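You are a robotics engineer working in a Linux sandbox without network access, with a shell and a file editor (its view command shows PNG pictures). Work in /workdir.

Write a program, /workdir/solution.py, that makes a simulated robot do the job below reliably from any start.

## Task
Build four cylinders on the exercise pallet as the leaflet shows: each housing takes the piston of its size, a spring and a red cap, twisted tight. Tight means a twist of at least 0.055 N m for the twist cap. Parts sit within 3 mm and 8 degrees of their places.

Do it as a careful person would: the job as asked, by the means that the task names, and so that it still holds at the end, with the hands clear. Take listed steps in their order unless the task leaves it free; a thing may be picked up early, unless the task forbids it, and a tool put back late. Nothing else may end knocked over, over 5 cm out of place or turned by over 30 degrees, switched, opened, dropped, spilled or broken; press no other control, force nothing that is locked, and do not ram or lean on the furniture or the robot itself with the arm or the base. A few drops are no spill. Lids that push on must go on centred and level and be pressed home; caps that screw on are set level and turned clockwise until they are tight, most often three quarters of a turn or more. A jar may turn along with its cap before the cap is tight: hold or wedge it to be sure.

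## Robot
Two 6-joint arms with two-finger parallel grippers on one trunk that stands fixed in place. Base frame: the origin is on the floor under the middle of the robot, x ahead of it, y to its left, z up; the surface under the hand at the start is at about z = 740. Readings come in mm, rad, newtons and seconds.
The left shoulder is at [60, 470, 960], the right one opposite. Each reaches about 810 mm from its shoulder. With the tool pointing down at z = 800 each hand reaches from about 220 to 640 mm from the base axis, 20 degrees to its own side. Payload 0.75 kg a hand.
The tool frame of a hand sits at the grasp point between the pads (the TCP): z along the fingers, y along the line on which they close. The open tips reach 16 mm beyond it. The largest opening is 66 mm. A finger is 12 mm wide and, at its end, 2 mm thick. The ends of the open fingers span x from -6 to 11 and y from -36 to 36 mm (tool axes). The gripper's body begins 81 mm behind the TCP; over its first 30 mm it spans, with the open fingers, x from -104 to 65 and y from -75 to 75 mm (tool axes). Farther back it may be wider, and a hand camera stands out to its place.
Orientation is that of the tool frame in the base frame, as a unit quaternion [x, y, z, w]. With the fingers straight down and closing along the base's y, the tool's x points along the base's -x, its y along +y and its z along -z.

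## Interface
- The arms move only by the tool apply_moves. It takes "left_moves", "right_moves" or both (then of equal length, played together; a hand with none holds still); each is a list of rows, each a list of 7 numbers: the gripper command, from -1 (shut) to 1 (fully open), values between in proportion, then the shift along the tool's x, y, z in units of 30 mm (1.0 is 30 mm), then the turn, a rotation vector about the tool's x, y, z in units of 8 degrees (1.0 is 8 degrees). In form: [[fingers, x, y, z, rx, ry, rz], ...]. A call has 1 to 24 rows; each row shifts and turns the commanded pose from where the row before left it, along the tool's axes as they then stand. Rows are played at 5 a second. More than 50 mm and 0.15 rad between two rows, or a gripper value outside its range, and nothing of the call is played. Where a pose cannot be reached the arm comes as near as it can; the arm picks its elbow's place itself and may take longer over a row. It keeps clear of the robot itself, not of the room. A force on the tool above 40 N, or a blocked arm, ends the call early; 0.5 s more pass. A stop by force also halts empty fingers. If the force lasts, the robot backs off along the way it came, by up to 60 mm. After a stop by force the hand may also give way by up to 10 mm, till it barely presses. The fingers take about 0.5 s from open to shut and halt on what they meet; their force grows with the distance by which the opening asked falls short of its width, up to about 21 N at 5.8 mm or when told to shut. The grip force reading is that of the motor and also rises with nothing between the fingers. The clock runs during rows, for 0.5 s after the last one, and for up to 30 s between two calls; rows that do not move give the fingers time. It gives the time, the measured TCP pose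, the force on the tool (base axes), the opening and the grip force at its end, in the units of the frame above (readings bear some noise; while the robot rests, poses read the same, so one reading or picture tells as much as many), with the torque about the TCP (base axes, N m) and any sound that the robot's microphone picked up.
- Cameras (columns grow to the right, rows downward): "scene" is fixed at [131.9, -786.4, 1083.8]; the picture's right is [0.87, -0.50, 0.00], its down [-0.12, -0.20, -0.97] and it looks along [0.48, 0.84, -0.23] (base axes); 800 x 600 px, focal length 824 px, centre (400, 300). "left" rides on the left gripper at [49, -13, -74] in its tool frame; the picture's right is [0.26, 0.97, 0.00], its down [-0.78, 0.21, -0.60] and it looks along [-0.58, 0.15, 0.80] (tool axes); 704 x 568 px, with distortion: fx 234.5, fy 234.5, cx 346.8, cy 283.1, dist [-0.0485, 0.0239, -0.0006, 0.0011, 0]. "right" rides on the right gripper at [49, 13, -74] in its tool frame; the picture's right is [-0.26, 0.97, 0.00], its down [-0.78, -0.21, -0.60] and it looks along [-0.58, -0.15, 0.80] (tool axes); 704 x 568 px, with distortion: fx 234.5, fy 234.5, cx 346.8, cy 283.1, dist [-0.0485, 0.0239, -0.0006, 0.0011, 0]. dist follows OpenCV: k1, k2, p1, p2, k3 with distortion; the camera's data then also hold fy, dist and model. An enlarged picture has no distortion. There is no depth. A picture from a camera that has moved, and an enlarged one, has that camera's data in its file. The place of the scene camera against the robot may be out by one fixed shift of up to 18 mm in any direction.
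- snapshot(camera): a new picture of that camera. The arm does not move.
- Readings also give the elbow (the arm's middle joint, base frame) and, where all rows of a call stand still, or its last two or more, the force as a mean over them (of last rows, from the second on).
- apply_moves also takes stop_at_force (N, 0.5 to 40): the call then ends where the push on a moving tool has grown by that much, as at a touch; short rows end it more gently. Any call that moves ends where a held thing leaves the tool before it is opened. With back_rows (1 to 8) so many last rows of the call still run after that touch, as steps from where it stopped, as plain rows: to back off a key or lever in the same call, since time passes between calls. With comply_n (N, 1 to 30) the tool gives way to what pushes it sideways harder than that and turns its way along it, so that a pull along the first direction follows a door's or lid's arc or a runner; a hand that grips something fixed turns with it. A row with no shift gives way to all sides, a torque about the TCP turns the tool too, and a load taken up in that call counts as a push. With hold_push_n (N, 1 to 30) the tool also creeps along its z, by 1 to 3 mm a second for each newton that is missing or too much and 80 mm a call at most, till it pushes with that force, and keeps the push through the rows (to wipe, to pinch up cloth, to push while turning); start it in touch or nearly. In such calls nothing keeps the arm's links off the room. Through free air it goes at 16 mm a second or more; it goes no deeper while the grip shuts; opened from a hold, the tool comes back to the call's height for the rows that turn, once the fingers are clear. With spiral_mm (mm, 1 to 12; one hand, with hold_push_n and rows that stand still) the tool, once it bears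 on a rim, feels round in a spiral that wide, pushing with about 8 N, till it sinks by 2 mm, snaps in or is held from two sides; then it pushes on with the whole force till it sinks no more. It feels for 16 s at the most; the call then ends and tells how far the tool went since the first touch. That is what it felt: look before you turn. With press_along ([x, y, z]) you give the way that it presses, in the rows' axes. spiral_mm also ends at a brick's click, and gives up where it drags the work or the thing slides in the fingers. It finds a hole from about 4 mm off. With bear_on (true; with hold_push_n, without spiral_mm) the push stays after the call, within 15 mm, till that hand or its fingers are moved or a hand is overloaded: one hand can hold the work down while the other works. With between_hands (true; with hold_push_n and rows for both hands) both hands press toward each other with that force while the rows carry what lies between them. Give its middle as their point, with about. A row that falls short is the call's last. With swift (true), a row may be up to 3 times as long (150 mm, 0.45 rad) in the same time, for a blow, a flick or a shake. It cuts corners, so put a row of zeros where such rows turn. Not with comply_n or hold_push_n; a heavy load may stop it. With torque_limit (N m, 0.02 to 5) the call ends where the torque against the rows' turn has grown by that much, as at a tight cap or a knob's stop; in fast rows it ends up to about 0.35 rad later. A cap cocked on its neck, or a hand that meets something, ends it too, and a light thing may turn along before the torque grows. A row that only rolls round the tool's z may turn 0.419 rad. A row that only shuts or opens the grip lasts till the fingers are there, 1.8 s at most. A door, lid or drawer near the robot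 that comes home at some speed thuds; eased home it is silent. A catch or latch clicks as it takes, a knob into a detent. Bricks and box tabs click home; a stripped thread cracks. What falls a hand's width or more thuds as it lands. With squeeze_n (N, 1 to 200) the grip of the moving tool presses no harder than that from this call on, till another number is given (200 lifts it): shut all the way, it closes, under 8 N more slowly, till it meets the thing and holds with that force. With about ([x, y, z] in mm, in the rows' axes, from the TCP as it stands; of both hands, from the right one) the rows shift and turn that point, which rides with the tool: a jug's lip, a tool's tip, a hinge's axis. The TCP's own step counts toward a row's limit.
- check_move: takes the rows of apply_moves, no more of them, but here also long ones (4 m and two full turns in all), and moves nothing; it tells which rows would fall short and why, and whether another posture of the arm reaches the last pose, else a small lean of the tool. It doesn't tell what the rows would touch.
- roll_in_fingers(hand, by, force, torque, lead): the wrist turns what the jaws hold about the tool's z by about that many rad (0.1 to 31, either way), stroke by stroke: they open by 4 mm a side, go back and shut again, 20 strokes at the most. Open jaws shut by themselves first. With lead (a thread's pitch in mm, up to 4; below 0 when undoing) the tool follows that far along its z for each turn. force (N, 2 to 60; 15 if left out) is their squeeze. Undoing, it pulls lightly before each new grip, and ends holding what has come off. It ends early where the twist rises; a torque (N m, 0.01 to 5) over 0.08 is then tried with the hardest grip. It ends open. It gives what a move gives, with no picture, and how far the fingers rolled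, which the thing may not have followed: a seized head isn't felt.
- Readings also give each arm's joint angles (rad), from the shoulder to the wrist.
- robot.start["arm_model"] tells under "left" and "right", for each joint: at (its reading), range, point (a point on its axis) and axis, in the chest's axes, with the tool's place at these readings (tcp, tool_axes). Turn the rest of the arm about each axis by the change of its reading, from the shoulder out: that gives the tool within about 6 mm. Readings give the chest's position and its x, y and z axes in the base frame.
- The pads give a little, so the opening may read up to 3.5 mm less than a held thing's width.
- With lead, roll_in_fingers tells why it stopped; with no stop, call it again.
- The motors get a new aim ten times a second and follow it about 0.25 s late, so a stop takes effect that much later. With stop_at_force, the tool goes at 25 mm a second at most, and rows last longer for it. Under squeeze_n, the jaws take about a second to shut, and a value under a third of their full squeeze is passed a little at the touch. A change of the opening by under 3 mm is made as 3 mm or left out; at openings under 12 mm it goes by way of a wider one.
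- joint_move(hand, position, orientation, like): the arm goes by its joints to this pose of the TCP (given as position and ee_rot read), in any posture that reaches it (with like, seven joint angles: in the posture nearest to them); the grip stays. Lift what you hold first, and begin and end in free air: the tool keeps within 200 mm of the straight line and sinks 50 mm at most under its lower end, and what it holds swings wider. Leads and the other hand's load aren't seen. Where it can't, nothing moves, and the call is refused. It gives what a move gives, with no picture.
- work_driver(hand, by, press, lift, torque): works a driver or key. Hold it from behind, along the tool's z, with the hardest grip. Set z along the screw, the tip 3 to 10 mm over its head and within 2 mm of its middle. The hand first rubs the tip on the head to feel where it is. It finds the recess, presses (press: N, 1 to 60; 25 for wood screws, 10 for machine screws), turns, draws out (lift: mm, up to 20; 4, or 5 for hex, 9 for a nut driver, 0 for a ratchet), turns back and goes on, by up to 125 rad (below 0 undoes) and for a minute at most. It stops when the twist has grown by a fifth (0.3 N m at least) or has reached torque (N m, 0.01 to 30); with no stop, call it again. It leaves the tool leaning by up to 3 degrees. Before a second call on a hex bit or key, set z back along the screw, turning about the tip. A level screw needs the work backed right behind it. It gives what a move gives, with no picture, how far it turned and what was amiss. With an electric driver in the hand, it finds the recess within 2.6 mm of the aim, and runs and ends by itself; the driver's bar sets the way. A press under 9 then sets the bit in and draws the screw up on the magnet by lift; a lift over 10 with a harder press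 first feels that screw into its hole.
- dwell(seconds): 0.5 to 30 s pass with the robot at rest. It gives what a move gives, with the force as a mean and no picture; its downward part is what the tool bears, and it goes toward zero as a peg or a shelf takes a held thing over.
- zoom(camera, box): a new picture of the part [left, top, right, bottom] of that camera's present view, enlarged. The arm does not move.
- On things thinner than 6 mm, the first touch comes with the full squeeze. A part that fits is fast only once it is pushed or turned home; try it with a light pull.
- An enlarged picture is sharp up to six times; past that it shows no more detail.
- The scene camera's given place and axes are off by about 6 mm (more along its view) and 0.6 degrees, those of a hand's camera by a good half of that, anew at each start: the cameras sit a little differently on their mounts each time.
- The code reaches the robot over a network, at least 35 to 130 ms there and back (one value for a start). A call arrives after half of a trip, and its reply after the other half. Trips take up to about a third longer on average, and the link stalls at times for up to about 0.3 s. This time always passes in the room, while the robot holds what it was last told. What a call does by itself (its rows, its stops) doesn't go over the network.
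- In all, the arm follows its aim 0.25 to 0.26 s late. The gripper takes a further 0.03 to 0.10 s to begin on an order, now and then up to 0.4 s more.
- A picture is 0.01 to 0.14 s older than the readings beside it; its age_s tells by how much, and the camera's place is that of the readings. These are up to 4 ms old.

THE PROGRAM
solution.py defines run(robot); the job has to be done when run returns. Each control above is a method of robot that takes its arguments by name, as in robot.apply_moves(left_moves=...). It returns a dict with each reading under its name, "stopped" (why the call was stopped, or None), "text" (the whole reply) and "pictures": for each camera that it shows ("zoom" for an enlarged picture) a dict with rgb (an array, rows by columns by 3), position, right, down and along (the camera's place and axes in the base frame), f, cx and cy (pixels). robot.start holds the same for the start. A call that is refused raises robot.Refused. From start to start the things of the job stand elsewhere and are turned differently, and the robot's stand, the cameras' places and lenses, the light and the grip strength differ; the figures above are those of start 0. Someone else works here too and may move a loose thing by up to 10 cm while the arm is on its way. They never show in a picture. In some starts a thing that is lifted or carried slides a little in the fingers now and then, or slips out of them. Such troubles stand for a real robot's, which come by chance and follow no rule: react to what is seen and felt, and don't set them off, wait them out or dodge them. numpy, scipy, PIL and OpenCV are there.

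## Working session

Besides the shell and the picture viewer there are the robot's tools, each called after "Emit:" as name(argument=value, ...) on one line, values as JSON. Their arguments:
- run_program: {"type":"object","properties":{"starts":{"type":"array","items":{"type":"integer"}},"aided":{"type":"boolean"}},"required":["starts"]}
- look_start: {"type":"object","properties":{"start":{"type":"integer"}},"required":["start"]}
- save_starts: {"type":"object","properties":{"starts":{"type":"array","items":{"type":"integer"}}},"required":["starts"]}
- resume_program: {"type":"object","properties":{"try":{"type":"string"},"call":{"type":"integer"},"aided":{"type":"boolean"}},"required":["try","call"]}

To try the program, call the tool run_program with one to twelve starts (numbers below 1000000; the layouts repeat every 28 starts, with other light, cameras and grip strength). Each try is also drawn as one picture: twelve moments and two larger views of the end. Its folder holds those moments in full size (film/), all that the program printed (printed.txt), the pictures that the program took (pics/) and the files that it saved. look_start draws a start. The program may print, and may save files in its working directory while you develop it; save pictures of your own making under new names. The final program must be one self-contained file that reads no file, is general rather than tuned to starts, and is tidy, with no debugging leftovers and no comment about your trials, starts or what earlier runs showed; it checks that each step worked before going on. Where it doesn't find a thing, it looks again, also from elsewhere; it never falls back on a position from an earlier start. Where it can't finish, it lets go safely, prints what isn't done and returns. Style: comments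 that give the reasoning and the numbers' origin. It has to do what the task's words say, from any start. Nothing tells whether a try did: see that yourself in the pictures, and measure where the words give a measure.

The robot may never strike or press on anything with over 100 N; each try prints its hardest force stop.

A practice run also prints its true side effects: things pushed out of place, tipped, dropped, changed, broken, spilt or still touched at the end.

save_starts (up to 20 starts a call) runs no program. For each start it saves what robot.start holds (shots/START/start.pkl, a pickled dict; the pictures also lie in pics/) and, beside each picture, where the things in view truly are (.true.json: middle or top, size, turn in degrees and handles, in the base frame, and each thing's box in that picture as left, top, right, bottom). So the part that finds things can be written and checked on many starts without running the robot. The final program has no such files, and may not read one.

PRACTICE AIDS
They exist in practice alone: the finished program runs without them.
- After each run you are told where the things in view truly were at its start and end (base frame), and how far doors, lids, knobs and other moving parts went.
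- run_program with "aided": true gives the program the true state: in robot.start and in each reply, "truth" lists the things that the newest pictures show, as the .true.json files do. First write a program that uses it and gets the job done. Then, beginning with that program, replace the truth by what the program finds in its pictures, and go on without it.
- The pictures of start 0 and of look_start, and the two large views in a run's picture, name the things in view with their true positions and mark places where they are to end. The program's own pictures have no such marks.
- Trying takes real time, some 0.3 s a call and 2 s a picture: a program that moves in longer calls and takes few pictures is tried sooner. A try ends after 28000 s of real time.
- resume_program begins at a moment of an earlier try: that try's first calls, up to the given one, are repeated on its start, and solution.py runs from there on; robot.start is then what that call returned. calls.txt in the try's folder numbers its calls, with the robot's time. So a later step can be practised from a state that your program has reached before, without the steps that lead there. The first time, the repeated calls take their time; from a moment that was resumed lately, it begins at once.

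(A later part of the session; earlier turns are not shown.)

```bash
cd /workdir && cat src/h_planning.py src/e_room.py
```

```text
from g_calibration import *  # DEV
# ---------------------------------------------------------------- planning
# The fingers always close across a part's axis. What counts then is the pitch,
# the angle between the hand and that axis: it is the hand's lean once the part
# is upright, and the far pockets are within reach only with a good lean.

PRESS = 22.0  # N on a cap while it is turned; with the joints' friction it stays short of the stop at 40
SPREAD = 28  # the fingers' opening on a cap's top, which leaves each 5 mm to its edge
STAGES = ((-175, 0), (-175, -65), (-175, 65), (-230, 0))  # bare table that both arms reach, from the pallet


@dataclass
class Grasp:
    cost: float
    arm: Arm
    hand: np.ndarray
    way: np.ndarray  # the way in, per mm of height
    span: float
    opening: float


def gripping(kind, turn, pitch, past):
    """The hand's pose in the part's frame."""
    R = leaning(turn, pitch)
    return pose(R, UP * kind.grip + R @ [-kind.aside * np.sin(pitch), 0, past])


def carrying(X, foot, az, tilt, toward):
    """The pose of a hand that leans toward az and puts the foot of a part
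    held as X there, the part's top tipped toward another azimuth."""
    R = swing(X[:3, 2], UP)
    R = rot(tilt * level(toward + np.pi / 2)) @ about_z(az + np.pi / 2 - np.arctan2(R[1, 1], R[0, 1])) @ R
    return pose(R, foot - R @ X[:3, 3])


def strain(arm, H):
    """A cost for a pose: the forearm's roll is the softest joint, near a straight wrist
    or elbow small steps take large turns, the shoulder ends soon, and a hand turned round comes in backward."""
    q = arm.joints(H)
    return 1.2 * abs(q[3]) + np.maximum([0.45 - q[4], 0.9 - q[2], q[1] - 1.16, abs(q[5]) - 0.8], 0) @ [7, 4, 80, 0.8]


def reaches_along(arm, H, way):
    return all(arm.reaches(shifted(H, -way * back)) for back in (-3, 40))


def way_in(room, arm, kind, X, pocket):
    """The best (cost, azimuth of the hand) for setting in a part held as X; None if there is none."""
    floor, options = room.floor(pocket), []
    for turn in np.arange(-70, 71, 10) * DEG:
        az = arm.bearing(floor) + turn
        H = carrying(X, floor + UP * kind.safe, az, kind.dip, arm.bearing(floor))
        lean = angle(H[:3, 2], -UP) / DEG  # past 50 degrees the camera is too low to see into the housing
        if lean < 50 and reaches_along(arm, H, arm.slant(floor)):
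            options.append((2 * abs(turn) + strain(arm, H) + 0.4 * max(0, lean - 40), az, H))
    for cost, az, H in sorted(options, key=SCORE):
        if room.clearance(apply(H, hand_points(arm, kind.width + 14)), room.built[pocket]) > 3:
            return cost, az
    return None


def frames(part):
    """The part's frame with its y level; for a spring, with either end as its top."""
    axis = part.pose[:3, 2]
    for z in (axis, -axis) if part.kind is SPRING else (axis,):
        y = unit(np.cross(UP, z)) if abs(z[2]) < 0.9999 else np.array([0, 1.0, 0])
        yield pose(np.c_[np.cross(y, z), y, z], part.middle - z * part.kind.middle[2])


def proper_grips(room, arm, part, pocket):
    """The hand's poses that take the part as it is set in, as (cost of the way onward, pose, width)."""
    kind = part.kind
    past = -3 if kind in ROD_ENDS and part.lowest > PLATE - 10 else kind.past  # a piston wedged in its bore shows only its end
    # Straight in if it can be, and with some degrees to spare; else by way of
    # the table, where a part can be stood up, or at the least turned round.
    direct = {pitch: way_in(room, arm, kind, inv(gripping(kind, 0, pitch * DEG, past)), pocket) for pitch in range(5, 60, 5)}
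    onward = {pitch: 22 for pitch in range(-110, 111, 10)}
    onward |= {pitch: 12 + 0.2 * max(0, abs(pitch - 25) - 30) for pitch in range(-30, 71, 5)}
    onward |= {pitch: route[0] + (12, 1, 0)[sum(bool(direct.get(pitch + d)) for d in (-5, 5))]
               for pitch, route in direct.items() if route}
    for F, turn, pitch in itertools.product(frames(part), range(0, 360, 15), onward):
        H = F @ gripping(kind, turn * DEG, pitch * DEG, past)
        lean = angle(H[:3, 2], -UP)
        if lean < 53 * DEG and abs(H[2, 1]) < 0.52:  # else the camera or a fingertip would touch the table
            if part.lies:  # a leaning fingertip then reaches low enough with its corner
                H = F @ gripping(kind, turn * DEG, pitch * DEG, kind.past * (1 - np.sin(lean) - abs(H[2, 1])))
            yield onward[pitch], H, kind.width


def makeshift_grips(part):
    """The same for grips that only serve to fetch a lying part from where the hand can hardly turn: end to
    end, or on a piston's disc. The fingers close on a level line, their lower corners 2.2 mm over the table.
    If they close askew, a part taken end to end turns into line, but a disc is held by its corners and may
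    spin away: that grip costs more, and the fingertips go 2.5 mm farther for it."""
    heading = np.arctan2(part.pose[1, 2], part.pose[0, 2])
    leans = np.outer([1, -1], [10, 20, 30, 35, 38, 40, *range(42, 50)]).ravel() * DEG  # at the edge of the reach, few will do
    for (height, span, turn, cost), side, askew, lean in itertools.product(
            part.kind.makeshifts if part.lies else (), (0, 180), range(-42, 43, 3), leans):
        az = heading + (turn + side + askew) * DEG
        p = apply(part.pose, UP * height) + (8 if height < 4 else 4) * np.sin(lean) * level(az)
        p[2] = max(part.lowest + 2.2 + 5.05 * abs(np.sin(lean)), 0 if turn else p[2] - 3)
        yield cost + 0.008 * askew ** 2, pose(leaning(az, lean), p), span


def overturning_grips(part):
    """The same for a part that stands on its head. The hand leans as far as it can, so that it
    can turn the part by a right angle. The fingertips' lower corners are just past the part's axis."""
    for az, lean in itertools.product(range(0, 360, 15), (-48, -45, -42, 42, 45, 48) if part.flipped else ()):
        R, ahead = leaning(az * DEG, lean * DEG), np.sign(lean)
        corner = np.array([*part.middle[:2], part.lowest + 2.2]) + 0.5 * ahead * level(az * DEG)
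        yield 26 + (48 - abs(lean)) / 2, pose(R, corner - 5.05 * ahead * R[:, 0]), part.kind.width


def high_grips(part):
    """The same for a standing part that is hard to get at, as behind the pallet: by its top, and sought in finer steps."""
    top = apply(part.pose, UP * (part.kind.shape.height - 3))
    for az, lean in itertools.product(range(0, 360, 3), range(34, 55, 2) if part.pose[2, 2] > 0.9 and part.kind is not CAP else ()):
        for R in (leaning(az * DEG, lean * DEG), leaning(az * DEG, -lean * DEG)):
            yield 26, pose(R, top + 2 * R[:, 2]), part.kind.width


def approach(room, arm, part, H, span):
    """The best way in and opening for the hand's pose H, as a Grasp; None if it would hit something."""
    p, best = H[:3, 3], None
    if min(room.fixtures(apply(H, hand_points(arm, span + spare))).min() for spare in (0, 5)) < 0.5:
        return None  # a finger would catch on the holder as it closes
    ways = arm.slant(p), arm.slant(p, 0.3), H[:3, 2] / -H[2, 2], -UP
    for (i, way), (j, spare) in itertools.product(enumerate(ways), enumerate((16, 11, 7))):
        cost = 0.4 * i + 0.6 * j
        if (best and cost >= best.cost) or not reaches_along(arm, H, way):
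            continue
        P = apply(H, hand_points(arm, span + spare))
        P = np.concatenate([P - way * back for back in (0, 4, 8, 13, 19, 27, 38)])
        hard, soft = room.clearance(P, [part]), part.headroom(P)
        own = part.distance(P)
        # The edge of the board or a hose only nudges a finger aside.
        cost += 2.5 * max(0, 4 - hard) + 1.5 * max(0, 3 - soft) + 1.5 * max(0, 3.5 - own)
        if hard > 1 and soft > -4 and own > 1 and (not best or cost < best.cost):
            best = Grasp(cost, arm, H, way, span, span + spare)
    return best


def plan(room, arms, part, pocket):
    """The best grasp on a part that is meant for this pocket; None if there is none."""
    options, best = [], None
    for arm in arms:
        for cost, H, span in (*proper_grips(room, arm, part, pocket), *makeshift_grips(part),
                              *overturning_grips(part), *high_grips(part)):
            if arm.reaches(H):
                again = sum(apart(H, failed)[1] < 25 * DEG for failed in room.tried_on(part))
                cost += strain(arm, H) + 8 * abs(H[2, 1]) + 2 * abs(angle(H[:3, 2], -UP) - 22 * DEG) + 5 * again
                options.append((cost, arm, H, span))
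    for cost, arm, H, span in sorted(options, key=SCORE):
        if best and cost >= best.cost:
            break
        grasp = approach(room, arm, part, H, span)
        if grasp and (not best or grasp.cost + cost < best.cost):
            best = grasp
            best.cost += cost
    return best


def way_down(room, arms, arm, pocket):
    """The hand's pose that sets the held part down on the table for a better
    grasp: on its foot, or so nearly that it rights itself, or else lying."""
    kind, X = arm.held.kind, arm.held.pose
    stages = [apply(room.pallet, [x, y, TABLE - PLATE]) for x, y in STAGES]
    space = [min([70] + [norm(part.middle - p) for part in room.loose]) for p in stages]
    stages = [p for p, free in zip(stages, space) if free == max(space)]
    lying = sorted(itertools.product(range(-16, 33, 8), range(-36, 37, 12)), key=norm)
    standing = [(tilt, 0) for tilt in range(0, kind.rights + 1, 6)]
    for tilt, spin in standing + [(kind.tilts[-1][0] + more, spin) for more, spin in lying]:
        stands = tilt <= kind.rights
        R = about_y(tilt * DEG) @ about_z(spin * DEG - np.arctan2(X[2, 1], X[2, 0]))  # tipped so as to bring the hand upright
        options = []
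        for stage in stages if stands else stages[:1]:
            parts = [Part(kind, pose(about_z(az * DEG) @ R, stage)) for az in range(0, 360, 20)]
            poses = [shifted(part.pose, UP * (TABLE - part.lowest)) @ inv(X) for part in parts]
            poses = sorted((H for H in poses if reaches_along(arm, H, -UP)
                            and room.clearance(apply(H, hand_points(arm, arm.span + 14))) > 1.2), key=lambda H: strain(arm, H))
            for H in poses[:1] if stands else poses:  # a standing part is the same from all sides
                grasp = plan(room, arms, Part(kind, pose(p=stage) if stands else H @ X), pocket)
                options.append((strain(arm, H) + (grasp.cost if grasp else 99), H))
        if options:
            return min(options, key=SCORE)[1]
    return None


def lookout(room, arms, pocket):
    """An arm and its pose for a slanting look into a pocket's housing, between the fingers. The first arm is preferred."""
    top, options = room.floor(pocket) + 25 * UP, []
    for arm, lean in itertools.product(arms, range(15, 45, 5)):
        R = leaning(arm.bearing(top), lean * DEG)
        H = pose(R, top - 50 * R[:, 2])
        if arm.reaches(H):
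            options.append((lean + 8 * strain(arm, H) + 7 * arms.index(arm), arm, H))
    return min(options, key=SCORE)[1:]


def strokes(room, arms, pocket):
    """The arm, and its poses 4 degrees apart, for turning this pocket's cap by 56 degrees
    clockwise. The first arm is preferred. A leaning fingertip bears with its lower corner."""
    top, options = apply(room.built[pocket][-1].pose, UP * CAP.shape.height), []
    for arm, lean in itertools.product(arms, range(15, 51, 5)):
        axes = [leaning(arm.bearing(top) + turn * DEG, lean * DEG) for turn in range(28, -29, -4)]
        poses = [pose(R, top - R @ [5.05, 0, 0]) for R in axes]
        if all(reaches_along(arm, H, arm.slant(top)) and within(inverse(arm.side, arm.bearing_down(H, PRESS)), RANGES)
               and room.clearance(apply(H, hand_points(arm, SPREAD)), room.built[pocket]) > 3 for H in (poses[0], poses[-1])):
            cost = max(strain(arm, H) for H in poses) + abs(lean - 25) * DEG + 1.5 * arms.index(arm)
            options.append((cost, arm, poses))
    if not options:
        raise Unfinished("neither hand can twist a cap")
    return min(options, key=SCORE)[1:]
from d_arm import *  # DEV
# ---------------------------------------------------------------- keeping clear

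# The holder's base, its two pairs of stops and the pallet, as boxes: half length, half width and top.
HOLDER = ((109.5, 84, 748.5), (102, 31, 773), (31, 76, 773), (86, 60, PLATE))
WALL = 595.0  # the table ends at a wall 600 mm to the left of the pallet's middle
BODY = 155.0  # check_move finds the hand clear of the robot's body when all of it is ahead of this x


@cache
def hand_points(arm, width):
    """Points on the hand's skin. Past the fingers, the sizes are those given for the gripper's
    body, seen in the scene camera's pictures or felt against the table, with 3 mm to spare."""
    P = []
    for side, d in itertools.product((1, -1), (0, 3, 6, 10, 15, 21, 28, 36, 46, 60)):
        C = np.array(finger_corners(side, width, d)[4:])
        P += [*C, *(C[:2] + C[2:]) / 2]
    for xs, ys, zs in (((33, 59), (-31, 7) if arm.side == "left" else (-7, 31), (-77, -104)),  # the camera
                       ((-33, 28), (-78, 78), (-94, -127)),  # the rails
                       ((-112, -70), (-28, 28), (-117, -165)),  # the bracket across from the camera
                       ((-35, 35), (-35, 35), (-170, -250))):  # the wrist
        sides = [np.linspace(a, b, abs(b - a) // 20 + 2) for a, b in (xs, ys, zs)]
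        P += [(x, y, z) for x, y, z in itertools.product(*sides) if x in xs or y in ys or z == zs[0]]
    return np.array(P, float)


class Room:
    """What the hands must keep clear of."""

    def __init__(self):
        self.pallet = None
        self.loose = []
        self.built = {pocket: [] for pocket in POCKETS}
        self.tried = []  # the hand's poses in the grasps made for the present step

    @property
    def parts(self):
        return sum(self.built.values(), self.loose)

    def floor(self, pocket):
        return apply(self.pallet, [*POCKETS[pocket], -POCKET])

    def build_in(self, pocket, kind):
        self.built[pocket].append(Part(kind, pose(p=self.floor(pocket) + UP * kind.seat)))

    def tried_on(self, part):
        return [H for H in self.tried if norm(H[:3, 3] - part.middle) < 25]

    def fixtures(self, P):
        """The distance of each point from the holder, the leaflet, the wall and the robot's body."""
        Q = apply(inv(self.pallet), P)
        gaps = [outside((abs(Q[:, :2]) - [length, width]).max(1), P[:, 2] - top) for length, width, top in HOLDER]
        # The leaflet stands 190 mm or more behind the pallet's middle and leans back by 30 degrees.
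        front = (190 - Q[:, 0]) * np.cos(30 * DEG) + (P[:, 2] - TABLE) * np.sin(30 * DEG)
        return np.min(gaps + [outside(abs(Q[:, 1]) - 200, front), WALL - Q[:, 1], P[:, 0] - BODY], 0)

    def clearance(self, P, spare=()):
        """The least distance of these points from all but the spared parts."""
        gaps = [P[:, 2].min() - TABLE, self.fixtures(P).min()]
        gaps += [part.distance(P) for part in self.parts
                 if part not in spare and norm(P - part.middle, axis=1).min() < 50]
        return min(gaps)

    def covers(self, spare=()):
        """The parts that may hide others in a picture."""
        return [(part.kind.shape, part.pose) for part in self.parts if part not in spare]
```

```bash
cd /workdir && cat src/i_job.py | head -330
```

```text
from h_planning import *  # DEV
# ---------------------------------------------------------------- the job

LEVEL = 2.5 * DEG  # a seated part measures within 1 degree of upright, one that rests on a rim 4 or more
TIGHT = 0.06  # N m, a little over the task's 0.055
EMPTY = 4.0  # shut fingers read less than this with nothing between them; on a rod they read 7
OVERHEAD = 757.0  # the height at which parts are sought from above: the middle of one on a board


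class Job:
    def __init__(self, robot):
        self.arms = [Arm(robot, side) for side in ("left", "right")]
        self.arm = self.arms[0]  # the one at work; the other waits at home
        self.room = Room()
        self.blanks = []  # (kind, point, eye) of spots that a closer look did not bear out
        self.last_seen = {}  # where a part of each kind was before it went missing
        self.twists = {pocket: [] for pocket in LEAFLET}  # what each stroke on its cap felt
        self.pressed = set()  # the pockets whose cap has been pressed down
        self.misses = 0  # how often the held part has failed to go in
        self.disturbed = []  # the pockets whose cylinder did not look right at the end

    # ------------------------------------------------------------ getting about

    def by_turn(self):
        """The arms, the one at work first."""
        return sorted(self.arms, key=lambda arm: arm is not self.arm)

    def travel(self, arm, H):
        """Take the hand to H over everything that is known or may be in the way."""
        if arm is not self.arm:
            self.travel(self.arm, self.arm.home)
            self.arm = arm
        P = hand_points(arm, round(arm.opening if arm.held is None else arm.span))
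        if arm.held:
            P = np.r_[P, apply(arm.held.pose, arm.held.kind.skin)]
        ends = [apply(T, P) for T in (arm.hand, H)]
        need = min(15, *map(self.room.clearance, ends)) - 1

        def clear(Q):
            # A part not yet seen may stand up to 785 high, so the hand climbs away from both ends.
            least = min(800, *(E[:, 2].min() + 0.4 * norm(Q[0, :2] - E[0, :2]) for E in ends))
            return Q[:, 2].min() > least - 3 and self.room.clearance(Q) > need

        for lift in (0, 0.05, 0.1, 0.15, 0.22, 0.3):
            path = arm.arc(arm.joints(H), lift)
            if all(clear(apply(arm.hand_at(q), P)) for q in path):
                break
        note("  travel", arm.side, H[:3, 3], "lift", lift, "rows", len(path), "q", arm.joints(H))  # DEV
        arm.follow(path)

    def recover(self):
        """After a mishap: keep what the fingers still hold, and get clear."""
        arm = self.arm
        if arm.held and (arm.width < EMPTY or "left the tool" in str(arm.reply["stopped"])):
            self.last_seen[arm.held.kind] = arm.load.middle
            arm.held = None
        if arm.held is None:
            arm.fingers(max(arm.opening, arm.width + 12))
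        if arm.hand[2, 3] < 860:
            with suppress(Mishap):  # a joint may be at its end
                arm.rise(30)
        if arm.adrift:
            arm.anchor()

    # ------------------------------------------------------------ finding

    def missing(self):
        """The kinds of which some are still to be built in."""
        return {kind for pocket, kinds in LEAFLET.items() for kind in kinds[len(self.room.built[pocket]):]}

    def scan(self, point, wanted, least):
        """Look down on the table round a point and bring the list of loose parts
        up to date. Spots count from the score least. Gives the wanted parts seen."""
        point, room = np.array([*point[:2], OVERHEAD]), self.room
        arm = self.arms[int(point[1] < room.pallet[1, 3])]
        if abs(point[1] - room.pallet[1, 3]) < 80 and point[0] < room.pallet[0, 3]:
            arm = self.arm
        H = viewpoint(arm, point - room.pallet[:3, 1] * max(0, 110 + apply(inv(room.pallet), point)[1] - WALL))
        if H is None:
            return []
        self.travel(arm, H)
        view = arm.look()
        ground, found = Ground(view, point, 120), []
        show(view, [], "scan")  # DEV

        def at_height(p, z):
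            return view.eye + (p - view.eye) * (z - view.eye[2]) / (p[2] - view.eye[2])

        def makes(part, p):
            return norm(p - at_height(part.middle, OVERHEAD)) < 10

        for kind in [kind for kind in KINDS if kind in self.missing()]:
            spots = ground.spots(kind)
            old = [part for part in room.loose if part.kind is kind and ground.shows(at_height(part.middle, OVERHEAD), kind.spot + 10)]
            for part in old:
                if not any(makes(part, p) for _, p in spots) or (kind is wanted and norm((part.middle - point)[:2]) < 40):
                    room.loose.remove(part)  # gone, or about to be taken and so measured anew
            for score, p in spots:
                view.covers = [(part.kind.bulk, part.pose) for part in room.parts if part.kind.spot >= kind.spot]
                if any(part.kind is kind and makes(part, p) for part in room.loose) or not view.shows(p[None])[0]:
                    continue
                looks = [eye for k, q, eye in self.blanks if k is kind and norm(p - q) < 8]
                blank = len(looks) > 2 or any(norm(eye - view.eye) < 45 for eye in looks)
                # Only a part that has strayed can lie on the pallet, or on one of the holder's steps.
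                strayed = kind is wanted and kind in self.last_seen and norm((p - self.last_seen[kind])[:2]) < 150
                steps = [at_height(p, top + 8) for _, _, top in HOLDER[:1:-1]]
                place = next((q for q in steps if room.fixtures(q[None]) < 9), p)
                # Many things look like a spring from afar, so unwanted ones count only where they may be in the way.
                worth = score > least if kind is wanted else score > 0.6 and (kind is not SPRING or norm(p - point) < 60)
                if any(makes(part, p) for part in old) or (not blank and (strayed or (worth and room.fixtures(p[None]) > 4))):
                    part = self.recognise(arm, kind, place)
                    if part:  # a piece of it may have been taken for a smaller part before
                        room.loose = [other for other in room.loose if part.distance(other.middle[None]) > 0] + [part]
                        found.append(part)
                    else:
                        self.blanks.append((kind, p, view.eye))
        return [part for part in found if part.kind is wanted and part in room.loose]

    def recognise(self, arm, kind, p):
        """The part that makes a spot at p, if an enlarged picture bears it out."""
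        view = arm.look(p, 58)
        view.covers += self.room.covers()
        score, T = identify(view, kind, p, kind.tilts)
        if kind in self.last_seen:  # it may lean on anything
            score, T = likeliest(view, kind, [(score, T), identify(view, kind, p, ANYHOW)])
        score, T = unsunk(view, kind, (score, T), T)
        part = Part(kind, T)
        note("  recognise", kind.name, score, part.middle, "tilt", angle(T[:3, 2], UP) / DEG, "low", part.lowest, "out", stands_out(view, part))  # DEV
        show(view, [(kind.shape, T)], "rec")  # DEV
        sunk = part.lowest < TABLE - 12 or self.room.fixtures(part.middle[None]) < -3
        if score < CLEAR or not stands_out(view, part) or sunk or part.lowest > p[2] + 11:
            return None
        view.covers.append((kind.bulk, T))
        settled(part, view.eye, 0)
        part.gaps = Ground(view, np.array([*part.middle[:2], BOARD]), 45).gaps()
        return part

    def seek(self, kind):
        """A loose part of this kind, just measured."""
        room = self.room

        def around(p):  # it has been moved by 100 mm at the most, or has rolled
            return [p + [x, y, 0] for x, y in ((0, 0), (-80, 0), (0, 70), (0, -70), (70, 0))]

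        def known():
            return sorted((part for part in room.loose if part.kind is kind), key=self.order)

        if kind in self.last_seen and not any(part.lowest > HOLDER[1][2] for part in known()):
            self.scan(self.last_seen[kind], kind, 0.6)  # it must not lie about unseen
        side = -1 if kind in (SPRING, CAP) else 1  # where its board is
        grid = [(x, side * y) for y in (220, 370, -220, -370, 480, -480) for x in (-50, 110)]
        grid += [(-170, y) for y in (0, 180, -180, 360, -360)] + [(140, 0), (0, 30)]
        for least, aside in ((0.6, [0, 0, 0]), (0.3, [45, 65, 0])):  # the second time, the fingers hide other places
            places = [apply(room.pallet, np.add([x, y, 0], aside)) for x, y in grid]
            if kind in self.last_seen:
                places = around(self.last_seen[kind]) + sorted(places, key=lambda p: norm(p - self.last_seen[kind]))
            for _ in range(50):
                first = next(iter(known()), None)
                if first and first.lowest > PLATE - 10:  # it has only just been found on the pallet
                    return first
                if not first and not places:
                    break
                point = first.middle if first else places.pop(0)
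                for part in self.scan(point, kind, least):
                    if norm((part.middle - point)[:2]) < 40:
                        return part
                if first:
                    note("  GONE", kind.name, point)  # DEV
                    room.loose = [part for part in room.loose if part is not first]
                    self.last_seen[kind] = point
                    places = around(point) + places
            self.blanks = []
        raise Unfinished(f"no {kind.name} was found")

    def order(self, part):
        """A part on the pallet comes first; then those that gave no trouble, and of them the one just set down or else the nearest."""
        return part.lowest < PLATE - 10, len(self.room.tried_on(part)), norm(part.middle - apply(self.room.pallet, [*STAGES[0], 0]))

    def watch(self, arm, part, reach):
        """Measure a loose part from close by."""
        view = arm.look(part.middle, part.kind.shape.radius + reach + 14)
        view.covers += self.room.covers([part])
        score, T = sight(view, part.kind, part.pose, reach, SLIGHTLY, reach / 2)
        if score < 0.7:
            score, T = either_end(view, part.kind, (score, T))
        score, T = unsunk(view, part.kind, (score, T), part.pose)
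        note("  watch", part.kind.name, score, "moved", apply(T, part.kind.middle) - part.middle, "tilt", angle(T[:3, 2], UP) / DEG, "low", Part(part.kind, T).lowest)  # DEV
        show(view, [(part.kind.shape, T)], "watch")  # DEV
        if score < 0.38:  # a piston seen end on shows few of its edges
            self.room.loose.remove(part)
            self.last_seen[part.kind] = part.middle
            raise Mishap(f"the {part.kind.name} is not where it was")
        part.pose = T
        settled(part, view.eye, 1.0)

    def measure_held(self, arm, sunk=False):
        """Measure how the part sits in the fingers. It can only slide, or swing about the line
        between them; as it mostly has done neither, another pose must fit clearly better. True if it shows."""
        part, kind = arm.held, arm.held.kind
        if arm.width < EMPTY:
            raise Mishap(f"the {kind.name} has slipped out")
        view = arm.look(arm.load.middle, kind.shape.radius + 24)
        view.covers += self.room.covers()
        prior = arm.load.pose  # DEV
        score, T = view.find(kind.shape, [arm.load.pose], 2.5, 0.4)
        if sunk:  # with its foot hidden in the housing, the fit cannot tell its distance
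            T = arm.load.pose
        if score < CLEAR:
            for a in (0,) if sunk else range(-60, 61, 20):
                other, S = sight(view, kind, turned(arm.load.pose, rot(arm.hand[:3, 1] * a * DEG), arm.hand[:3, 3]), 8, SLIGHTLY, 4)
                X = inv(arm.hand) @ S
                if other > max(score + 0.1, CLEAR) and abs(apply(X, kind.middle)[1]) < 1.5:
                    score, T = other, S
        X = inv(arm.hand) @ T
        note("  held", score, "slid", X[:3, 3] - part.pose[:3, 3], "swung", angle(X[:3, 2], part.pose[:3, 2]) / DEG, "pitch", angle(X[:3, 2], -UP) / DEG, "w", arm.width, "y", apply(X, UP * kind.grip)[1])  # DEV
        show(view, [(part.kind.shape, T)], "held", (prior, arm.hand))  # DEV
        if score > CLEAR - 0.05:
            part.pose = X
        return score > CLEAR / 2

    # ------------------------------------------------------------ taking and setting down

    def take(self, part, pocket):
        kind = part.kind
        for _ in range(3):
            grasp = plan(self.room, self.arms, part, pocket)
            if grasp is None:
                self.room.tried.append(pose(p=part.middle))
                if len(self.room.tried_on(part)) > 6:  # each time it was measured anew, and others of its kind came first
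                    raise Unfinished(f"a {kind.name} lies where neither hand can reach it")
                raise Mishap(f"no way to grasp the {kind.name}")
            arm, H, way = grasp.arm, grasp.hand, grasp.way
            note(" grasp", arm.side, "cost", grasp.cost, "lean", np.arccos(-H[2, 2]) / DEG, "pitch", angle(-H[:3, 2], part.pose[:3, 2]) / DEG, "way", way, "span", grasp.span, "open", grasp.opening)  # DEV
            self.room.tried.append(H)
            arm.opening = grasp.opening
            # The part is sure to show between the fingers only from straight behind the grasp.
            behind = shifted(H, 40 * H[:3, 2] / H[2, 2])
            self.travel(arm, behind if arm.reaches(behind) else shifted(H, -40 * way))
            middle, axis = part.middle, part.pose[:3, 2]
            self.watch(arm, part, 16)
            H = turned(shifted(H, part.middle - middle), swing(axis, part.pose[:3, 2]), part.middle)
            if (angle(axis, part.pose[:3, 2]) < 9 * DEG and norm(part.middle - middle) < 6
                    and self.room.clearance(apply(H, hand_points(arm, grasp.opening)), [part]) > 0):
                break
            self.room.tried.pop()
        if apart(arm.hand, shifted(H, -40 * way))[0] > 12:
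            arm.glide(shifted(H, -36 * way), 10)
        # Too low only brushes the table, but too high misses a lying part, or the rim of a cap on its head.
        lower, height = (3.5, 2.3) if part.flipped else (0.5, 1.2) if part.lies else (0, 1.2 if kind is CAP else 2.0)
        offset = H[:3, 3] - part.middle - lower * UP
        for tries_left in (2, 1, 0):
            arrived = arm.home_in(pose(H[:3, :3], part.middle + offset), way, (2.0, 2.0, height))
            self.watch(arm, part, 5)
            miss = arm.hand[:3, 3] - part.middle - offset
            if norm(miss[:2]) < 2.8 and abs(miss[2]) < height + 0.5:
                break
            if not (arrived and tries_left):
                raise Mishap(f"the hand did not get to the {kind.name}")
        arm.fingers(0, kind.squeeze)
        note("  shut", "miss", miss, "w", arm.width)  # DEV
        X = inv(arm.hand) @ part.pose
        X[1, 3] -= apply(X, kind.middle)[1]  # the fingers have centred it
        if kind is SPRING and X[2, 2] > 0:  # its top is the end toward the hand
            X = end_for_end(kind, X)
        # The pads give by up to 3.5 mm; a makeshift grip may have any width.
        if not (-4.5 < arm.width - kind.width < 1.5 if grasp.span == kind.width else arm.width > EMPTY):
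            arm.opening = grasp.opening
            raise Mishap(f"the fingers did not close on the {kind.name}")
        arm.held, arm.span = Part(kind, X), grasp.span
        self.room.loose.remove(part)
        arm.rise(32)

    def release(self, arm):
        """Open the fingers and lift them off. Gives the part, where it was let go."""
        part = arm.load
        arm.held = None
        arm.fingers(arm.span + 14, part.kind.squeeze)
        arm.rise(28)
        return part

    def set_down(self, arm, pocket):
        H = way_down(self.room, self.arms, arm, pocket)
        if H is None:
            raise Unfinished(f"there is no place to set the {arm.held.kind.name} down")
        self.travel(arm, shifted(H, 25 * UP))
        self.measure_held(arm)
        arm.glide(shifted(arm.hand, UP * (TABLE + 7 - arm.load.lowest)), 4)
        lag = arm.lag
        while arm.load.lowest > TABLE + 0.6 and arm.lag < lag + 2:
            arm.shift(-UP * np.clip(arm.load.lowest - TABLE, 1, 2.5))
        note("  set down", arm.load.lowest - TABLE, "tilt", angle(arm.load.pose[:3, 2], UP) / DEG)  # DEV
        self.room.loose.append(self.release(arm))

    # ------------------------------------------------------------ building

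    def see_housing(self, arm, pocket, other):
        """The foot of the pocket's housing, as a picture from here has it: its 0.7 mm of play
        and the arm's remaining error, about as much, then cancel. The part other may hide some of it."""
        floor = self.room.floor(pocket)
        if not self.room.built[pocket]:
            return floor
        housing = self.room.built[pocket][0]
        view = arm.look(floor + 18 * UP, 40)
        view.covers += [(other.kind.bulk, other.pose)] + self.room.covers([housing])
        guesses = view.at_depths([pose(p=floor)], housing.kind.middle, (-2, 0, 2))
        score, T = view.find(housing.kind.shape, guesses, 3, 0.5, freedom=3)
        note("    housing", score, T[:3, 3] - floor, "n", len(getattr(view, "last", [[]])[0]))  # DEV
        show(view, [(housing.kind.shape, T)], "housing", housing.pose)  # DEV
        housing.pose = T if score > 0.45 and norm(T[:3, 3] - floor) < 3.5 else pose(p=floor)
        return housing.pose[:3, 3]

    def insert(self, arm, pocket, az):
        """Bring the held part in short of its place with one edge low. That edge dips
        in, and as the part moves on, the wall that it meets centres it. True if it is in."""
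        kind, floor = arm.held.kind, self.room.floor(pocket)
        way, bearing = arm.slant(floor), arm.bearing(floor)
        axes = about_z(bearing)  # outward, sideways, up
        drop = kind.hull[0][0] * np.sin(abs(kind.dip))  # of the low edge below the foot's middle
        entry = axes @ [-kind.short, -0.5, kind.mouth + drop + kind.hover]
        self.travel(arm, carrying(arm.held.pose, floor + entry - 22 * way, az, kind.dip, bearing))
        if not self.measure_held(arm):
            return False
        # A fit is least sure of the distance from the camera, so after two misses it aims nearer, then farther.
        floor = self.see_housing(arm, pocket, arm.load) + axes[:, 0] * (0, 0, -2, 2)[self.misses]
        H = carrying(arm.held.pose, floor + entry, az, kind.dip, bearing)
        if not reaches_along(arm, H, way):
            return False  # the part has swung in the fingers
        arm.home_in(H, way, (1.0 if kind is SPRING else 1.4, 0.9, 1.2), arm.held.pose[:3, 3])

        def foot():
```

```bash
cd /workdir && cat src/i_job.py | tail -n +331
```

```text
            return (arm.load.pose[:3, 3] - floor) @ axes

        # Each step goes only onward, so that no joint has to cross its band. The arm also
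        # sticks for a step in free air, so a halt counts as a touch only at the mouth.
        lag, heights = arm.lag, []
        for _ in range(16):
            (x, y, z), push = foot(), arm.lag - lag
            heights.append(z)
            note("    lower", foot(), "push", push)  # DEV
            resting = push > 1.3 and kind.mouth - drop - 0.3 < z < entry[2] - 1.3
            onward = resting and x < kind.beyond - 0.5
            if z < kind.goal + 0.4 or push > 5 or (z < kind.safe and push > kind.firm and not onward):
                break
            down = 0.3 if onward else np.clip(z - kind.goal, 1, 2)
            out = kind.beyond - x if resting else -x if z < kind.mouth + drop - 0.5 else 0
            arm.shift(axes @ [np.clip(out, 0.15 * down, 1.5), np.clip(-y - 0.3, 0, 0.6), -down])
        risen = max(0, foot()[2] - min(heights))  # once it is in, a push against the wall tips it up again
        self.measure_held(arm, sunk=kind.mouth - kind.safe > 2)
        note("  down", foot(), "spare", kind.safe - foot()[2] + risen, "tilt", arm.load.pose[:2, 2] @ axes[:2, :2] / DEG)  # DEV
        return foot()[2] - risen < kind.safe + kind.grace and norm(foot()[:2]) < 4

    def at_home(self, pocket):
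        """Whether the picture shows the pocket's last part in its place."""
        arm, built, floor = self.arm, self.room.built[pocket], self.room.floor(pocket)
        part, kind = built[-1], built[-1].kind
        inside = kind in (SPRING, BLUE, BRASS)
        if inside:
            floor = self.see_housing(arm, pocket, part)
        view = arm.look(part.middle, 40)
        view.covers += self.room.covers(built[1:] if inside else built)
        if inside:  # only the rod shows; if it stood too high, it would seem off centre
            rod = built[1].kind
            seat = pose(p=floor + UP * rod.seat)
            score, T = view.find(ROD_ENDS[rod], [seat], 10, 0.3, freedom=2)
            good = score > 0.35 and apart(T, seat)[0] < 2.3
            if kind is SPRING:
                good = good and coiled_round(view, T) and end_bare(view, rod, T)
            show(view, [(ROD_ENDS[rod], T)], "seated", seat)  # DEV
        else:
            seat = pose(p=floor + UP * kind.seat)
            score, T = sight(view, kind, seat, 5, ((0, 1), (6, 6)), 2)
            off = T[:3, 3] - seat[:3, 3]
            # Until it is pressed, a cap may ride 2 mm high, or 5 degrees aslant.
            high, aslant = (3.5, 6.5 * DEG) if kind is CAP and pocket not in self.pressed else (1.8, LEVEL)
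            good = score > 0.4 and norm(off[:2]) < 3.2 and -4 < off[2] < high and angle(T[:3, 2], UP) < aslant
            if good and kind is CAP:  # the fingertips will be aimed by it
                part.pose = pose(T[:3, :3], [*T[:2, 3], seat[2, 3]])
            show(view, [(kind.shape, T)], "seated", seat)  # DEV
        note(" seated?", kind.name, good, score, T[:3, 3] - seat[:3, 3], "tilt", angle(T[:3, 2], UP) / DEG)  # DEV
        return good

    def inspect(self, pocket):
        """The same, from where there is a good view of it."""
        arm, H = lookout(self.room, self.by_turn(), pocket)
        arm.opening = 56
        self.travel(arm, H)
        return self.at_home(pocket)

    def confirm(self, pocket):
        """Check on the pocket's last part, from two places if need be. If it is
        not home, it then counts as loose where it is seen, or else as missing."""
        if self.at_home(pocket) or self.inspect(pocket):
            return True
        room, floor = self.room, self.room.floor(pocket)
        kind = room.built[pocket].pop().kind
        view = self.arm.look(floor + UP * (kind.mouth + 8), 50)
        view.covers += room.covers()
        score, T = likeliest(view, kind, [sight(view, kind, pose(p=floor + UP * z), 14, [tilt], 5)
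                                          for tilt in SLIGHTLY + kind.tilts[1:] for z in (kind.mouth, (kind.mouth + kind.seat) / 2)])
        note(" astray", score, T[:3, 3] - floor, "tilt", angle(T[:3, 2], UP) / DEG)  # DEV
        show(view, [(kind.shape, T)], "astray")  # DEV
        if score > CLEAR - 0.1:
            room.loose.append(Part(kind, T))
        else:
            self.last_seen[kind] = floor
        return False

    def turn_cap(self, pocket):
        """One stroke with both fingertips pressed on the cap's top. A grip on its rim would take the
        housing along; this way the housing is wedged against the pocket's floor. The twist is felt after
        20 degrees: a fresh cap still runs free there (its stop is at 45), and shoulder and elbow have yet
        to turn back, as they do halfway, when their friction drags the fingertips and weakens the twist."""
        built = self.room.built[pocket]
        top = apply(built[-1].pose, UP * CAP.shape.height)
        arm, poses = strokes(self.room, self.by_turn(), pocket)
        way, arm.opening = arm.slant(top), SPREAD
        self.travel(arm, shifted(poses[0], -22 * way))
        if not self.confirm(pocket):
            return
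        shift = (built[-1].middle - top) * [1, 1, 0]
        poses = [shifted(H, shift) for H in poses]
        arm.opening = SPREAD
        if apart(arm.hand, poses[0])[0] > 40:
            self.travel(arm, shifted(poses[0], -22 * way))
        arm.home_in(shifted(poses[0], 2.5 * UP), way, (1.5, 1.5, 2))
        arm.play([arm.bearing_down(poses[0], PRESS * t) for t in (0.1, 0.25, 0.5, 0.75, 1, 1)])
        self.pressed.add(pocket)
        if angle(built[-1].pose[:3, 2], UP) < LEVEL:  # a cap that sat aslant is only pressed, and then looked at again
            aims, felt = [arm.bearing_down(H, PRESS, onward) for H, onward in zip(poses, poses[1:])], self.twists[pocket]
            arm.play(aims[:6])
            felt.append(arm.twist(top + shift))
            note("  twist", arm.side, "lean", np.arccos(-poses[0][2, 2]) / DEG, "rows", 6, "daz", 0, "F", np.array(arm.reply[arm.side + "_force"]), np.array(felt) * 100)  # DEV
            if felt[-1] - min(felt[:2]) < TIGHT:  # at its stop, going on would only rub the cap
                arm.play(aims[6:])
        arm.play([arm.bearing_down(arm.hand, PRESS * t) for t in (0.5, 0)])
        arm.rise(22)

    def gain(self, pocket):
        """The twist that the cap has taken in at least two strokes, less that of a free stroke, which is all the
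        joints' friction. The fingertips give about 0.006 N m for each newton of their press before they slide."""
        felt = self.twists[pocket]
        return sorted(felt)[-2] - min(felt[:2]) if len(felt) >= 3 else 0.0

    def advance(self, pocket, step):
        """Do the next thing toward this step of the leaflet. True once it is done."""
        kind, built, arm = LEAFLET[pocket][step], self.room.built[pocket], self.arm
        if len(built) > step:
            if kind is CAP and self.gain(pocket) < TIGHT and len(self.twists[pocket]) < 6:
                self.turn_cap(pocket)
                return False
            if kind is CAP: note(" GAIN", self.gain(pocket) * 100, len(self.twists[pocket]))  # DEV
            return self.confirm(pocket)
        self.twists[pocket] = []
        self.pressed.discard(pocket)
        if arm.held is None:
            self.misses = 0
            self.take(self.seek(kind), pocket)
            return False
        route = arm.span == kind.width and way_in(self.room, arm, kind, arm.held.pose, pocket)
        if not route or self.misses >= 4:
            self.set_down(arm, pocket)
        elif self.insert(arm, pocket, route[1]):
            self.room.build_in(pocket, kind)
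            self.release(arm)
        else:
            self.misses += 1
            arm.rise(25)
        return False

    def reconsider(self, pocket, step):
        """A part that was lost or nudged at its pocket may have fallen into place, so it is checked like one set in."""
        room, kind = self.room, LEAFLET[pocket][step]

        def near(p):
            return norm((p - room.floor(pocket))[:2]) < 35

        there = [part for part in room.loose if part.kind is kind and near(part.middle)]
        lost_there = kind in self.last_seen and near(self.last_seen[kind])
        if (there or lost_there) and self.arm.held is None and len(room.built[pocket]) == step:
            room.loose = [part for part in room.loose if part not in there]
            room.build_in(pocket, kind)

    def carry_out(self, pocket, step):
        shaken, self.room.tried = False, []
        for _ in range(50):
            try:
                if shaken:
                    self.recover()
                    self.reconsider(pocket, step)
                    shaken = False
                if self.advance(pocket, step):
                    return
            except (Mishap, self.arm.robot.Refused) as mishap:
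                note("MISHAP", mishap)  # DEV
                shaken = True
        raise Unfinished(f"the {LEAFLET[pocket][step].name} would not go into the {pocket} pocket")

    def work(self):
        if self.room.pallet is None:  # DEV
            self.room.pallet = calibrate(self.arms[::-1])  # DEV
        #FINAL self.room.pallet = calibrate(self.arms[::-1])
        for step, pocket in itertools.product(range(4), LEAFLET):
            if len(self.room.built[pocket]) > step:  # DEV
                continue  # DEV
            self.checkpoint(f"{step} {pocket}")  # DEV
            self.carry_out(pocket, step)
        self.checkpoint("last look")  # DEV
        # Work on one cylinder might have disturbed another. Last first, as the arm at work is there.
        self.disturbed = [pocket for pocket in reversed(LEAFLET) if not self.inspect(pocket)]
        self.checkpoint("end")  # DEV

    def leave(self):
        """Put down whatever is still held, and take the hand away."""
        arm = self.arm
        for _ in range(3):
            with suppress(Mishap, Unfinished, arm.robot.Refused):
                if arm.held or arm.adrift:
                    self.recover()
                if arm.held:
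                    self.set_down(arm, next(iter(LEAFLET)))
                if self.room.pallet is None:
                    return sweep(arm, arm.home)
                return self.travel(arm, arm.home)

    def report(self):
        for pocket, kinds in LEAFLET.items():
            lacking = [kind.name for kind in kinds[len(self.room.built[pocket]):]]
            if lacking:
                print(f"Not done: the {pocket} cylinder lacks its {', '.join(lacking)}.")
            elif pocket in self.disturbed:
                print(f"Not sure: the {pocket} cylinder was built, but did not look seated at the end.")
            elif self.gain(pocket) < TIGHT:
                print(f"Not sure: the {pocket} cap is on, but was felt to take only {self.gain(pocket):.3f} N m.")
            else:
                print(f"The {pocket} cylinder is built; its cap took {self.gain(pocket):.3f} N m.")


def run(robot):
    job = Job(robot)
    try:
        job.work()
    except (Unfinished, Mishap, robot.Refused) as reason:
        print(f"Stopped: {reason}.")
    finally:
        job.leave()
        job.report()
```

```bash
cd /workdir && cat src/d_arm.py
```

```text
from c_parts import *  # DEV
# ---------------------------------------------------------------- the arms
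# Lengths as robot.start["arm_model"] gives them. All six joints are counted
# here alike for both arms: three about z, three about y.

SHOULDER = {"left": np.array([60.0, 470, 960]), "right": np.array([60.0, -470, 960])}
UPPER, FORE, WRIST = np.array([59.55, 0, 300]), 300.0, 199.7
TIP = pose(p=(2.5, 0, 16))  # the hand's frame in the tool's
# The joints' ends, and the ranges for planning: these leave room for corrections,
# and keep the elbow and the wrist from getting straight.
ENDS = np.array([[-3.05, -1.81, 0.22, -3.05, 0.02, -3.05], [3.05, 1.22, 3.1, 3.05, 2.19, 3.05]])
RANGES = np.array([[-2.7, -1.7, 0.48, -2.7, 0.25, -2.7], [2.7, 1.2, 2.95, 2.7, 2.1, 2.7]])
# A joint moves only once its aim leads it by its band of friction (rad), and
# bears a load by leading further (N m per rad). Both are from the readings.
BAND = np.array([2.0, 17, 10.5, 3.5, 3.5, 3.5]) / 1000
STIFFNESS = np.array([67.0, 235, 270, 15, 122, 10])


def about_y(a):
    return np.array([[np.cos(a), 0, np.sin(a)], [0, 1, 0], [-np.sin(a), 0, np.cos(a)]])


def about_z(a):
    return np.array([[np.cos(a), -np.sin(a), 0], [np.sin(a), np.cos(a), 0], [0, 0, 1]])


def forward(side, q):
    A = about_z(q[0]) @ about_y(q[1])
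    B = A @ about_y(q[2])
    R = B @ about_z(q[3]) @ about_y(q[4]) @ about_z(q[5])
    return pose(R, SHOULDER[side] + A @ UPPER + B[:, 2] * FORE + R[:, 2] * WRIST)


def inverse(side, T):
    """The joints for a pose of the tool; out of reach, the elbow is straight."""
    w = T[:3, 3] - T[:3, 2] * WRIST - SHOULDER[side]
    upper, kink = norm(UPPER), np.arctan2(UPPER[0], UPPER[2])
    bend = np.arccos(np.clip((w @ w - upper ** 2 - FORE ** 2) / (2 * upper * FORE), -1, 1))
    az = np.arctan2(w[1], w[0])
    lift = np.arctan2(np.hypot(*w[:2]), w[2]) - np.arctan2(FORE * np.sin(bend), upper + FORE * np.cos(bend))
    M = (about_z(az) @ about_y(lift + bend)).T @ T[:3, :3]
    return np.array([az, lift - kink, bend + kink, np.arctan2(M[1, 2], M[0, 2]),
                     np.arccos(np.clip(M[2, 2], -1, 1)), np.arctan2(M[2, 1], -M[2, 0])])


def within(q, bounds):
    return (q > bounds[0]).all() and (q < bounds[1]).all()


def leaning(az, lean, roll=0.0):
    """Axes of a hand that points down, leaning toward az, its camera below."""
    return about_z(az) @ about_y(np.pi - lean) @ about_z(roll)


def camera_of(picture):
    axes = np.c_[picture["right"], picture["down"], picture["along"]]
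    return pose(Rotation.from_matrix(axes).as_matrix(), picture["position"])


class Mishap(Exception):
    """Something went wrong that another try may mend."""


class Arm:
    def __init__(self, robot, side):
        self.robot, self.side = robot, side
        self.errors = np.zeros(12)  # joint offsets, turn of the camera, shift of the shoulder
        self.read(robot.start)
        self.lens = {k: v for k, v in robot.start["pictures"][side].items() if k != "rgb"}
        self.size = np.array(robot.start["pictures"][side]["rgb"].shape[1::-1], float)
        self.given_mount = inv(self.hand) @ camera_of(self.lens)
        self.aim, self.opening = forward(side, self.q), 66.0
        self.sag = np.array([0, -0.012, 0, 0, -0.002, 0])  # the middle of each band, learnt as it goes
        self.way = np.zeros(6)  # the way each joint last moved
        self.adrift = False
        self.home = pose(leaning(0, 0), [330, 0.7 * SHOULDER[side][1], 900])
        self.table = np.full(3, 128.0)  # the table's colour in its camera
        self.held = None  # the part in the fingers, its pose in the hand's frame
        self.span = 0.0  # its width between them

    def read(self, reply):
        """The joints are worked out from the tool's pose, which reads finer than they do."""
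        R = Rotation.from_quat(reply[self.side + "_ee_rot"]).as_matrix()
        self.q = inverse(self.side, pose(R, reply[self.side + "_position"]))
        self.width = reply[self.side + "_width"]
        self.reply = reply

    def hand_at(self, q, errors=None):
        e = self.errors if errors is None else errors
        return shifted(forward(self.side, q + e[:6]), e[9:]) @ TIP

    def mount(self, errors=None):
        return pose(rot((self.errors if errors is None else errors)[6:9])) @ self.given_mount

    @property
    def hand(self):
        return self.hand_at(self.q)

    @property
    def load(self):
        """The held part, in the base frame."""
        return Part(self.held.kind, self.hand @ self.held.pose)

    def joints(self, H):
        return inverse(self.side, shifted(H @ inv(TIP), -self.errors[9:])) - self.errors[:6]

    def reaches(self, H):
        return within(self.joints(H), RANGES)

    def bearing(self, p):
        """The azimuth of a point, seen from the shoulder."""
        return np.arctan2(p[1] - SHOULDER[self.side][1], p[0] - SHOULDER[self.side][0])

    def slant(self, p, outward=0.6):
        """A way down to p, per mm of height, on which waist, shoulder and elbow
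        all keep moving, so that none rests somewhere within its band."""
        return outward * (level(self.bearing(p)) + level(self.bearing(p) + np.pi / 2) / 3) - UP

    def play(self, aims, **options):
        """Send the tool's commanded pose through these poses, a row to each."""
        poses, rows = [self.aim], []
        for T in aims:
            d, a = apart(poses[-1], T)
            n = int(max(d / 48, a / 0.14)) + 1  # a row's limits are 50 mm and 0.15 rad
            poses += [between(poses[-1], T, (k + 1) / n) for k in range(n)]
        for A, B in zip(poses, poses[1:]):
            if not within(inverse(self.side, B), ENDS):
                raise Mishap("a joint would come to its end")
            step = inv(A) @ B
            rows.append([float(x) for x in (self.opening / 33 - 1, *step[:3, 3] / 30, *rotvec(step[:3, :3]) / (8 * DEG))])
        for k in range(0, len(rows), 24):
            self.read(self.robot.apply_moves(**{self.side + "_moves": rows[k:k + 24]}, **options))
            self.aim = poses[min(k + 24, len(rows))]
            if self.reply["stopped"]:
                self.halted()
            if "out of reach" in self.reply["text"]:
                self.fall_short()

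    def aim_for(self, q):
        return forward(self.side, np.clip(q, ENDS[0] + 0.01, ENDS[1] - 0.01))

    def halted(self):
        """After a stop the commanded pose is the measured one."""
        self.aim, self.way = self.aim_for(self.q), np.zeros(6)
        raise Mishap(self.reply["stopped"])

    def fall_short(self):
        """The robot has then changed its commanded pose, which can only be guessed until anchor sets it."""
        self.aim, self.way, self.adrift = self.aim_for(self.q + self.sag), np.zeros(6), True
        raise Mishap("the arm fell short")

    def anchor(self):
        """Set the commanded pose outright, in free air. Close to the trunk that is refused, so poses ahead and above are tried too."""
        quaternion = Rotation.from_matrix(self.aim[:3, :3]).as_quat().tolist()
        for aim in [shifted(self.aim, [away, 0, away]) for away in (0, 40, 80)]:
            if self.adrift:
                with suppress(self.robot.Refused):
                    self.read(self.robot.joint_move(hand=self.side, position=aim[:3, 3].tolist(), orientation=quaternion,
                                                    like=self.reply[self.side + "_joint angles"]))
                    self.aim, self.adrift = aim, False
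                    if self.reply["stopped"]:
                        self.halted()

    def follow(self, path, first=()):
        """Lead the joints along a path of readings, after playing the aims first."""
        aims, last = [*first], self.q
        for q in path:
            moving = abs(q - last) > 0.0009
            self.way = np.where(moving, np.sign(q - last), self.way)
            last = np.where(moving, q, last)
            aims.append(self.aim_for(q + self.sag + self.way * BAND))
        self.play(aims + aims[-1:])
        d, a = apart(self.hand, self.hand_at(path[-1]))
        if d > 15 or a > 0.05: note("LAG", self.side, d, a)  # DEV
        if (d > 35 or a > 0.1) and not self.adrift:  # friction makes half of that at the most
            self.fall_short()
        self.sag += 0.15 * np.clip(path[-1] - self.q, -0.02, 0.02)

    def arc(self, q, lift=0.0):
        """Joints on the way to q, easing in and out at 5 rows a second. The
        shoulder rises by lift (rad) first, and comes down last."""
        d, a = apart(self.hand, self.hand_at(q))
        n = int(max(d / 30, a / 0.09, abs(q - self.q).max() / 0.12) + 25 * lift) + 2
        t = np.linspace(0, 1, n + 1)[1:, None]
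        along = (1 - np.cos(np.pi * t)) / 2
        if lift:
            along = (1 - np.cos(np.pi * np.clip(1.25 * t - 0.125, 0, 1))) / 2
        return list(self.q + (q - self.q) * along - lift * np.sin(np.pi * t) * np.eye(6)[1])

    def line(self, A, B, step):
        """Joints on the straight way from A to B, step mm apart."""
        d, a = apart(A, B)
        n = int(max(d / step, a / 0.06)) + 1
        return [self.joints(between(A, B, (k + 1) / n)) for k in range(n)]

    def glide(self, H, step=6.0):
        self.follow(self.line(self.hand, H, step))

    def rise(self, height):
        """Go up, the shoulder first. Its band is the widest: till its aim
        has crossed that, the other joints would only drag the hand sideways."""
        now = inverse(self.side, self.aim)
        self.follow(self.line(shifted(self.hand, 12 * UP), shifted(self.hand, height * UP), 5),
                    [self.aim_for(now - [0, a, 0, 0, 0, 0]) for a in (0.015, 0.03, 0.042, 0.054)])

    @property
    def lag(self):
        """How far the hand is above its command. Each mm that it grows at a touch is about 0.7 N."""
        return self.hand[2, 3] - self.aim[2, 3]

    def shift(self, d, step=3.0):
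        """Shift the command alone: the wrist's aims then pick up no noise."""
        n = int(norm(d) / step) + 1
        self.play([shifted(self.aim, np.multiply(d, (k + 1) / n)) for k in range(n)])

    def home_in(self, H, way, bounds, point=(0, 0, 0)):
        """Bring a point of the hand down the way to where H has it. A small correcting step would leave
        some joints stuck and jerk others, so after a miss it backs off and comes
        down again with its command corrected. True once it is within bounds (outward, sideways, up)."""
        def missing():
            return apply(self.hand, point) - apply(H, point)

        if missing()[2] > 10:
            self.glide(shifted(H, -10 * way))
        lags = []
        for _ in range(7):
            # A good part of each miss is chance, so it is corrected by two thirds.
            end = shifted(self.aim, -missing() * (1 if missing()[2] > 6 else 0.67))
            aims = [shifted(end, -way * h) for h in (14, 10, 6.5, 3.5, 1.2, 0)]
            if missing()[2] > 6:
                aims = aims[2:]
            else:  # each joint's aim has to cross its band before the joint turns back
                now = inverse(self.side, self.aim)
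                back = inverse(self.side, aims[0]) - now
                slack = np.clip(4 * back, -2 * BAND, 2 * BAND) - [0, 0.004, 0, 0, 0, 0]
                aims = [forward(self.side, now + slack + back * t) for t in (0.3, 0.7, 1)] + aims
            self.play(aims)
            miss = missing() @ about_z(self.bearing(H[:3, 3]))
            note("    home", miss)  # DEV
            if (abs(miss) < bounds).all():
                return True
            lags.append(self.lag)
            if lags[-1] > lags[0] + 6:  # it is resting on something
                break
        return False

    def bearing_down(self, H, force, onward=None):
        """The aim at which the hand stands at H and presses straight down with
        this force, its joints on the point of moving toward the pose onward."""
        q = self.joints(H)
        lever = np.array([H[2, 3] - self.hand_at(q + 1e-4 * e)[2, 3] for e in np.eye(6)]) * 10  # in m
        way = 0 if onward is None else np.clip((self.joints(onward) - q) / 0.002, -1, 1)
        return forward(self.side, q + self.sag + way * np.minimum(BAND, 0.008) + force * lever / STIFFNESS)

    def twist(self, p):
        """The torque on the tool about the upright through p, in N m; it includes the joints' friction."""
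        lever = ((self.hand @ inv(TIP))[:3, 3] - p) / 1000
        return (self.reply[self.side + "_ft_torque"] + np.cross(lever, self.reply[self.side + "_force"]))[2]

    def fingers(self, opening, squeeze=200):
        self.opening = min(opening, 66.0)
        self.play([self.aim] * 3, squeeze_n=squeeze)

    def look(self, point=None, half=None):
        """A picture; given a point, enlarged to half mm on each side of it."""
        if point is None:
            picture = self.robot.snapshot(camera=self.side)["pictures"][self.side]
        else:
            L = self.lens
            d = apply(inv(self.hand @ self.mount()), point)
            across = unit(np.cross([0, 1, 0], d))
            rim = [d + s * half * v for v in (across, unit(np.cross(d, across))) for s in (1, -1)]
            K = np.array([[L["f"], 0, L["cx"]], [0, L["fy"], L["cy"]], [0, 0, 1]])
            uv = cv2.projectPoints(np.array(rim), np.zeros(3), np.zeros(3), K, np.array(L["dist"]))[0][:, 0]
            box = self.size * np.clip((np.ptp(uv, axis=0) / self.size).max(), 1 / 6, 0.99)  # sharp up to six times
            corner = np.clip((uv.min(0) + uv.max(0) - box) / 2, 0, self.size - box - 0.01)
            picture = self.robot.zoom(camera=self.side, box=[float(x) for x in (*corner, *corner + box)])["pictures"]["zoom"]
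        view = View(picture, self.hand @ self.mount(), self.table)
        view.covers = [(Fingers(self.width), self.hand)]
        return view
```

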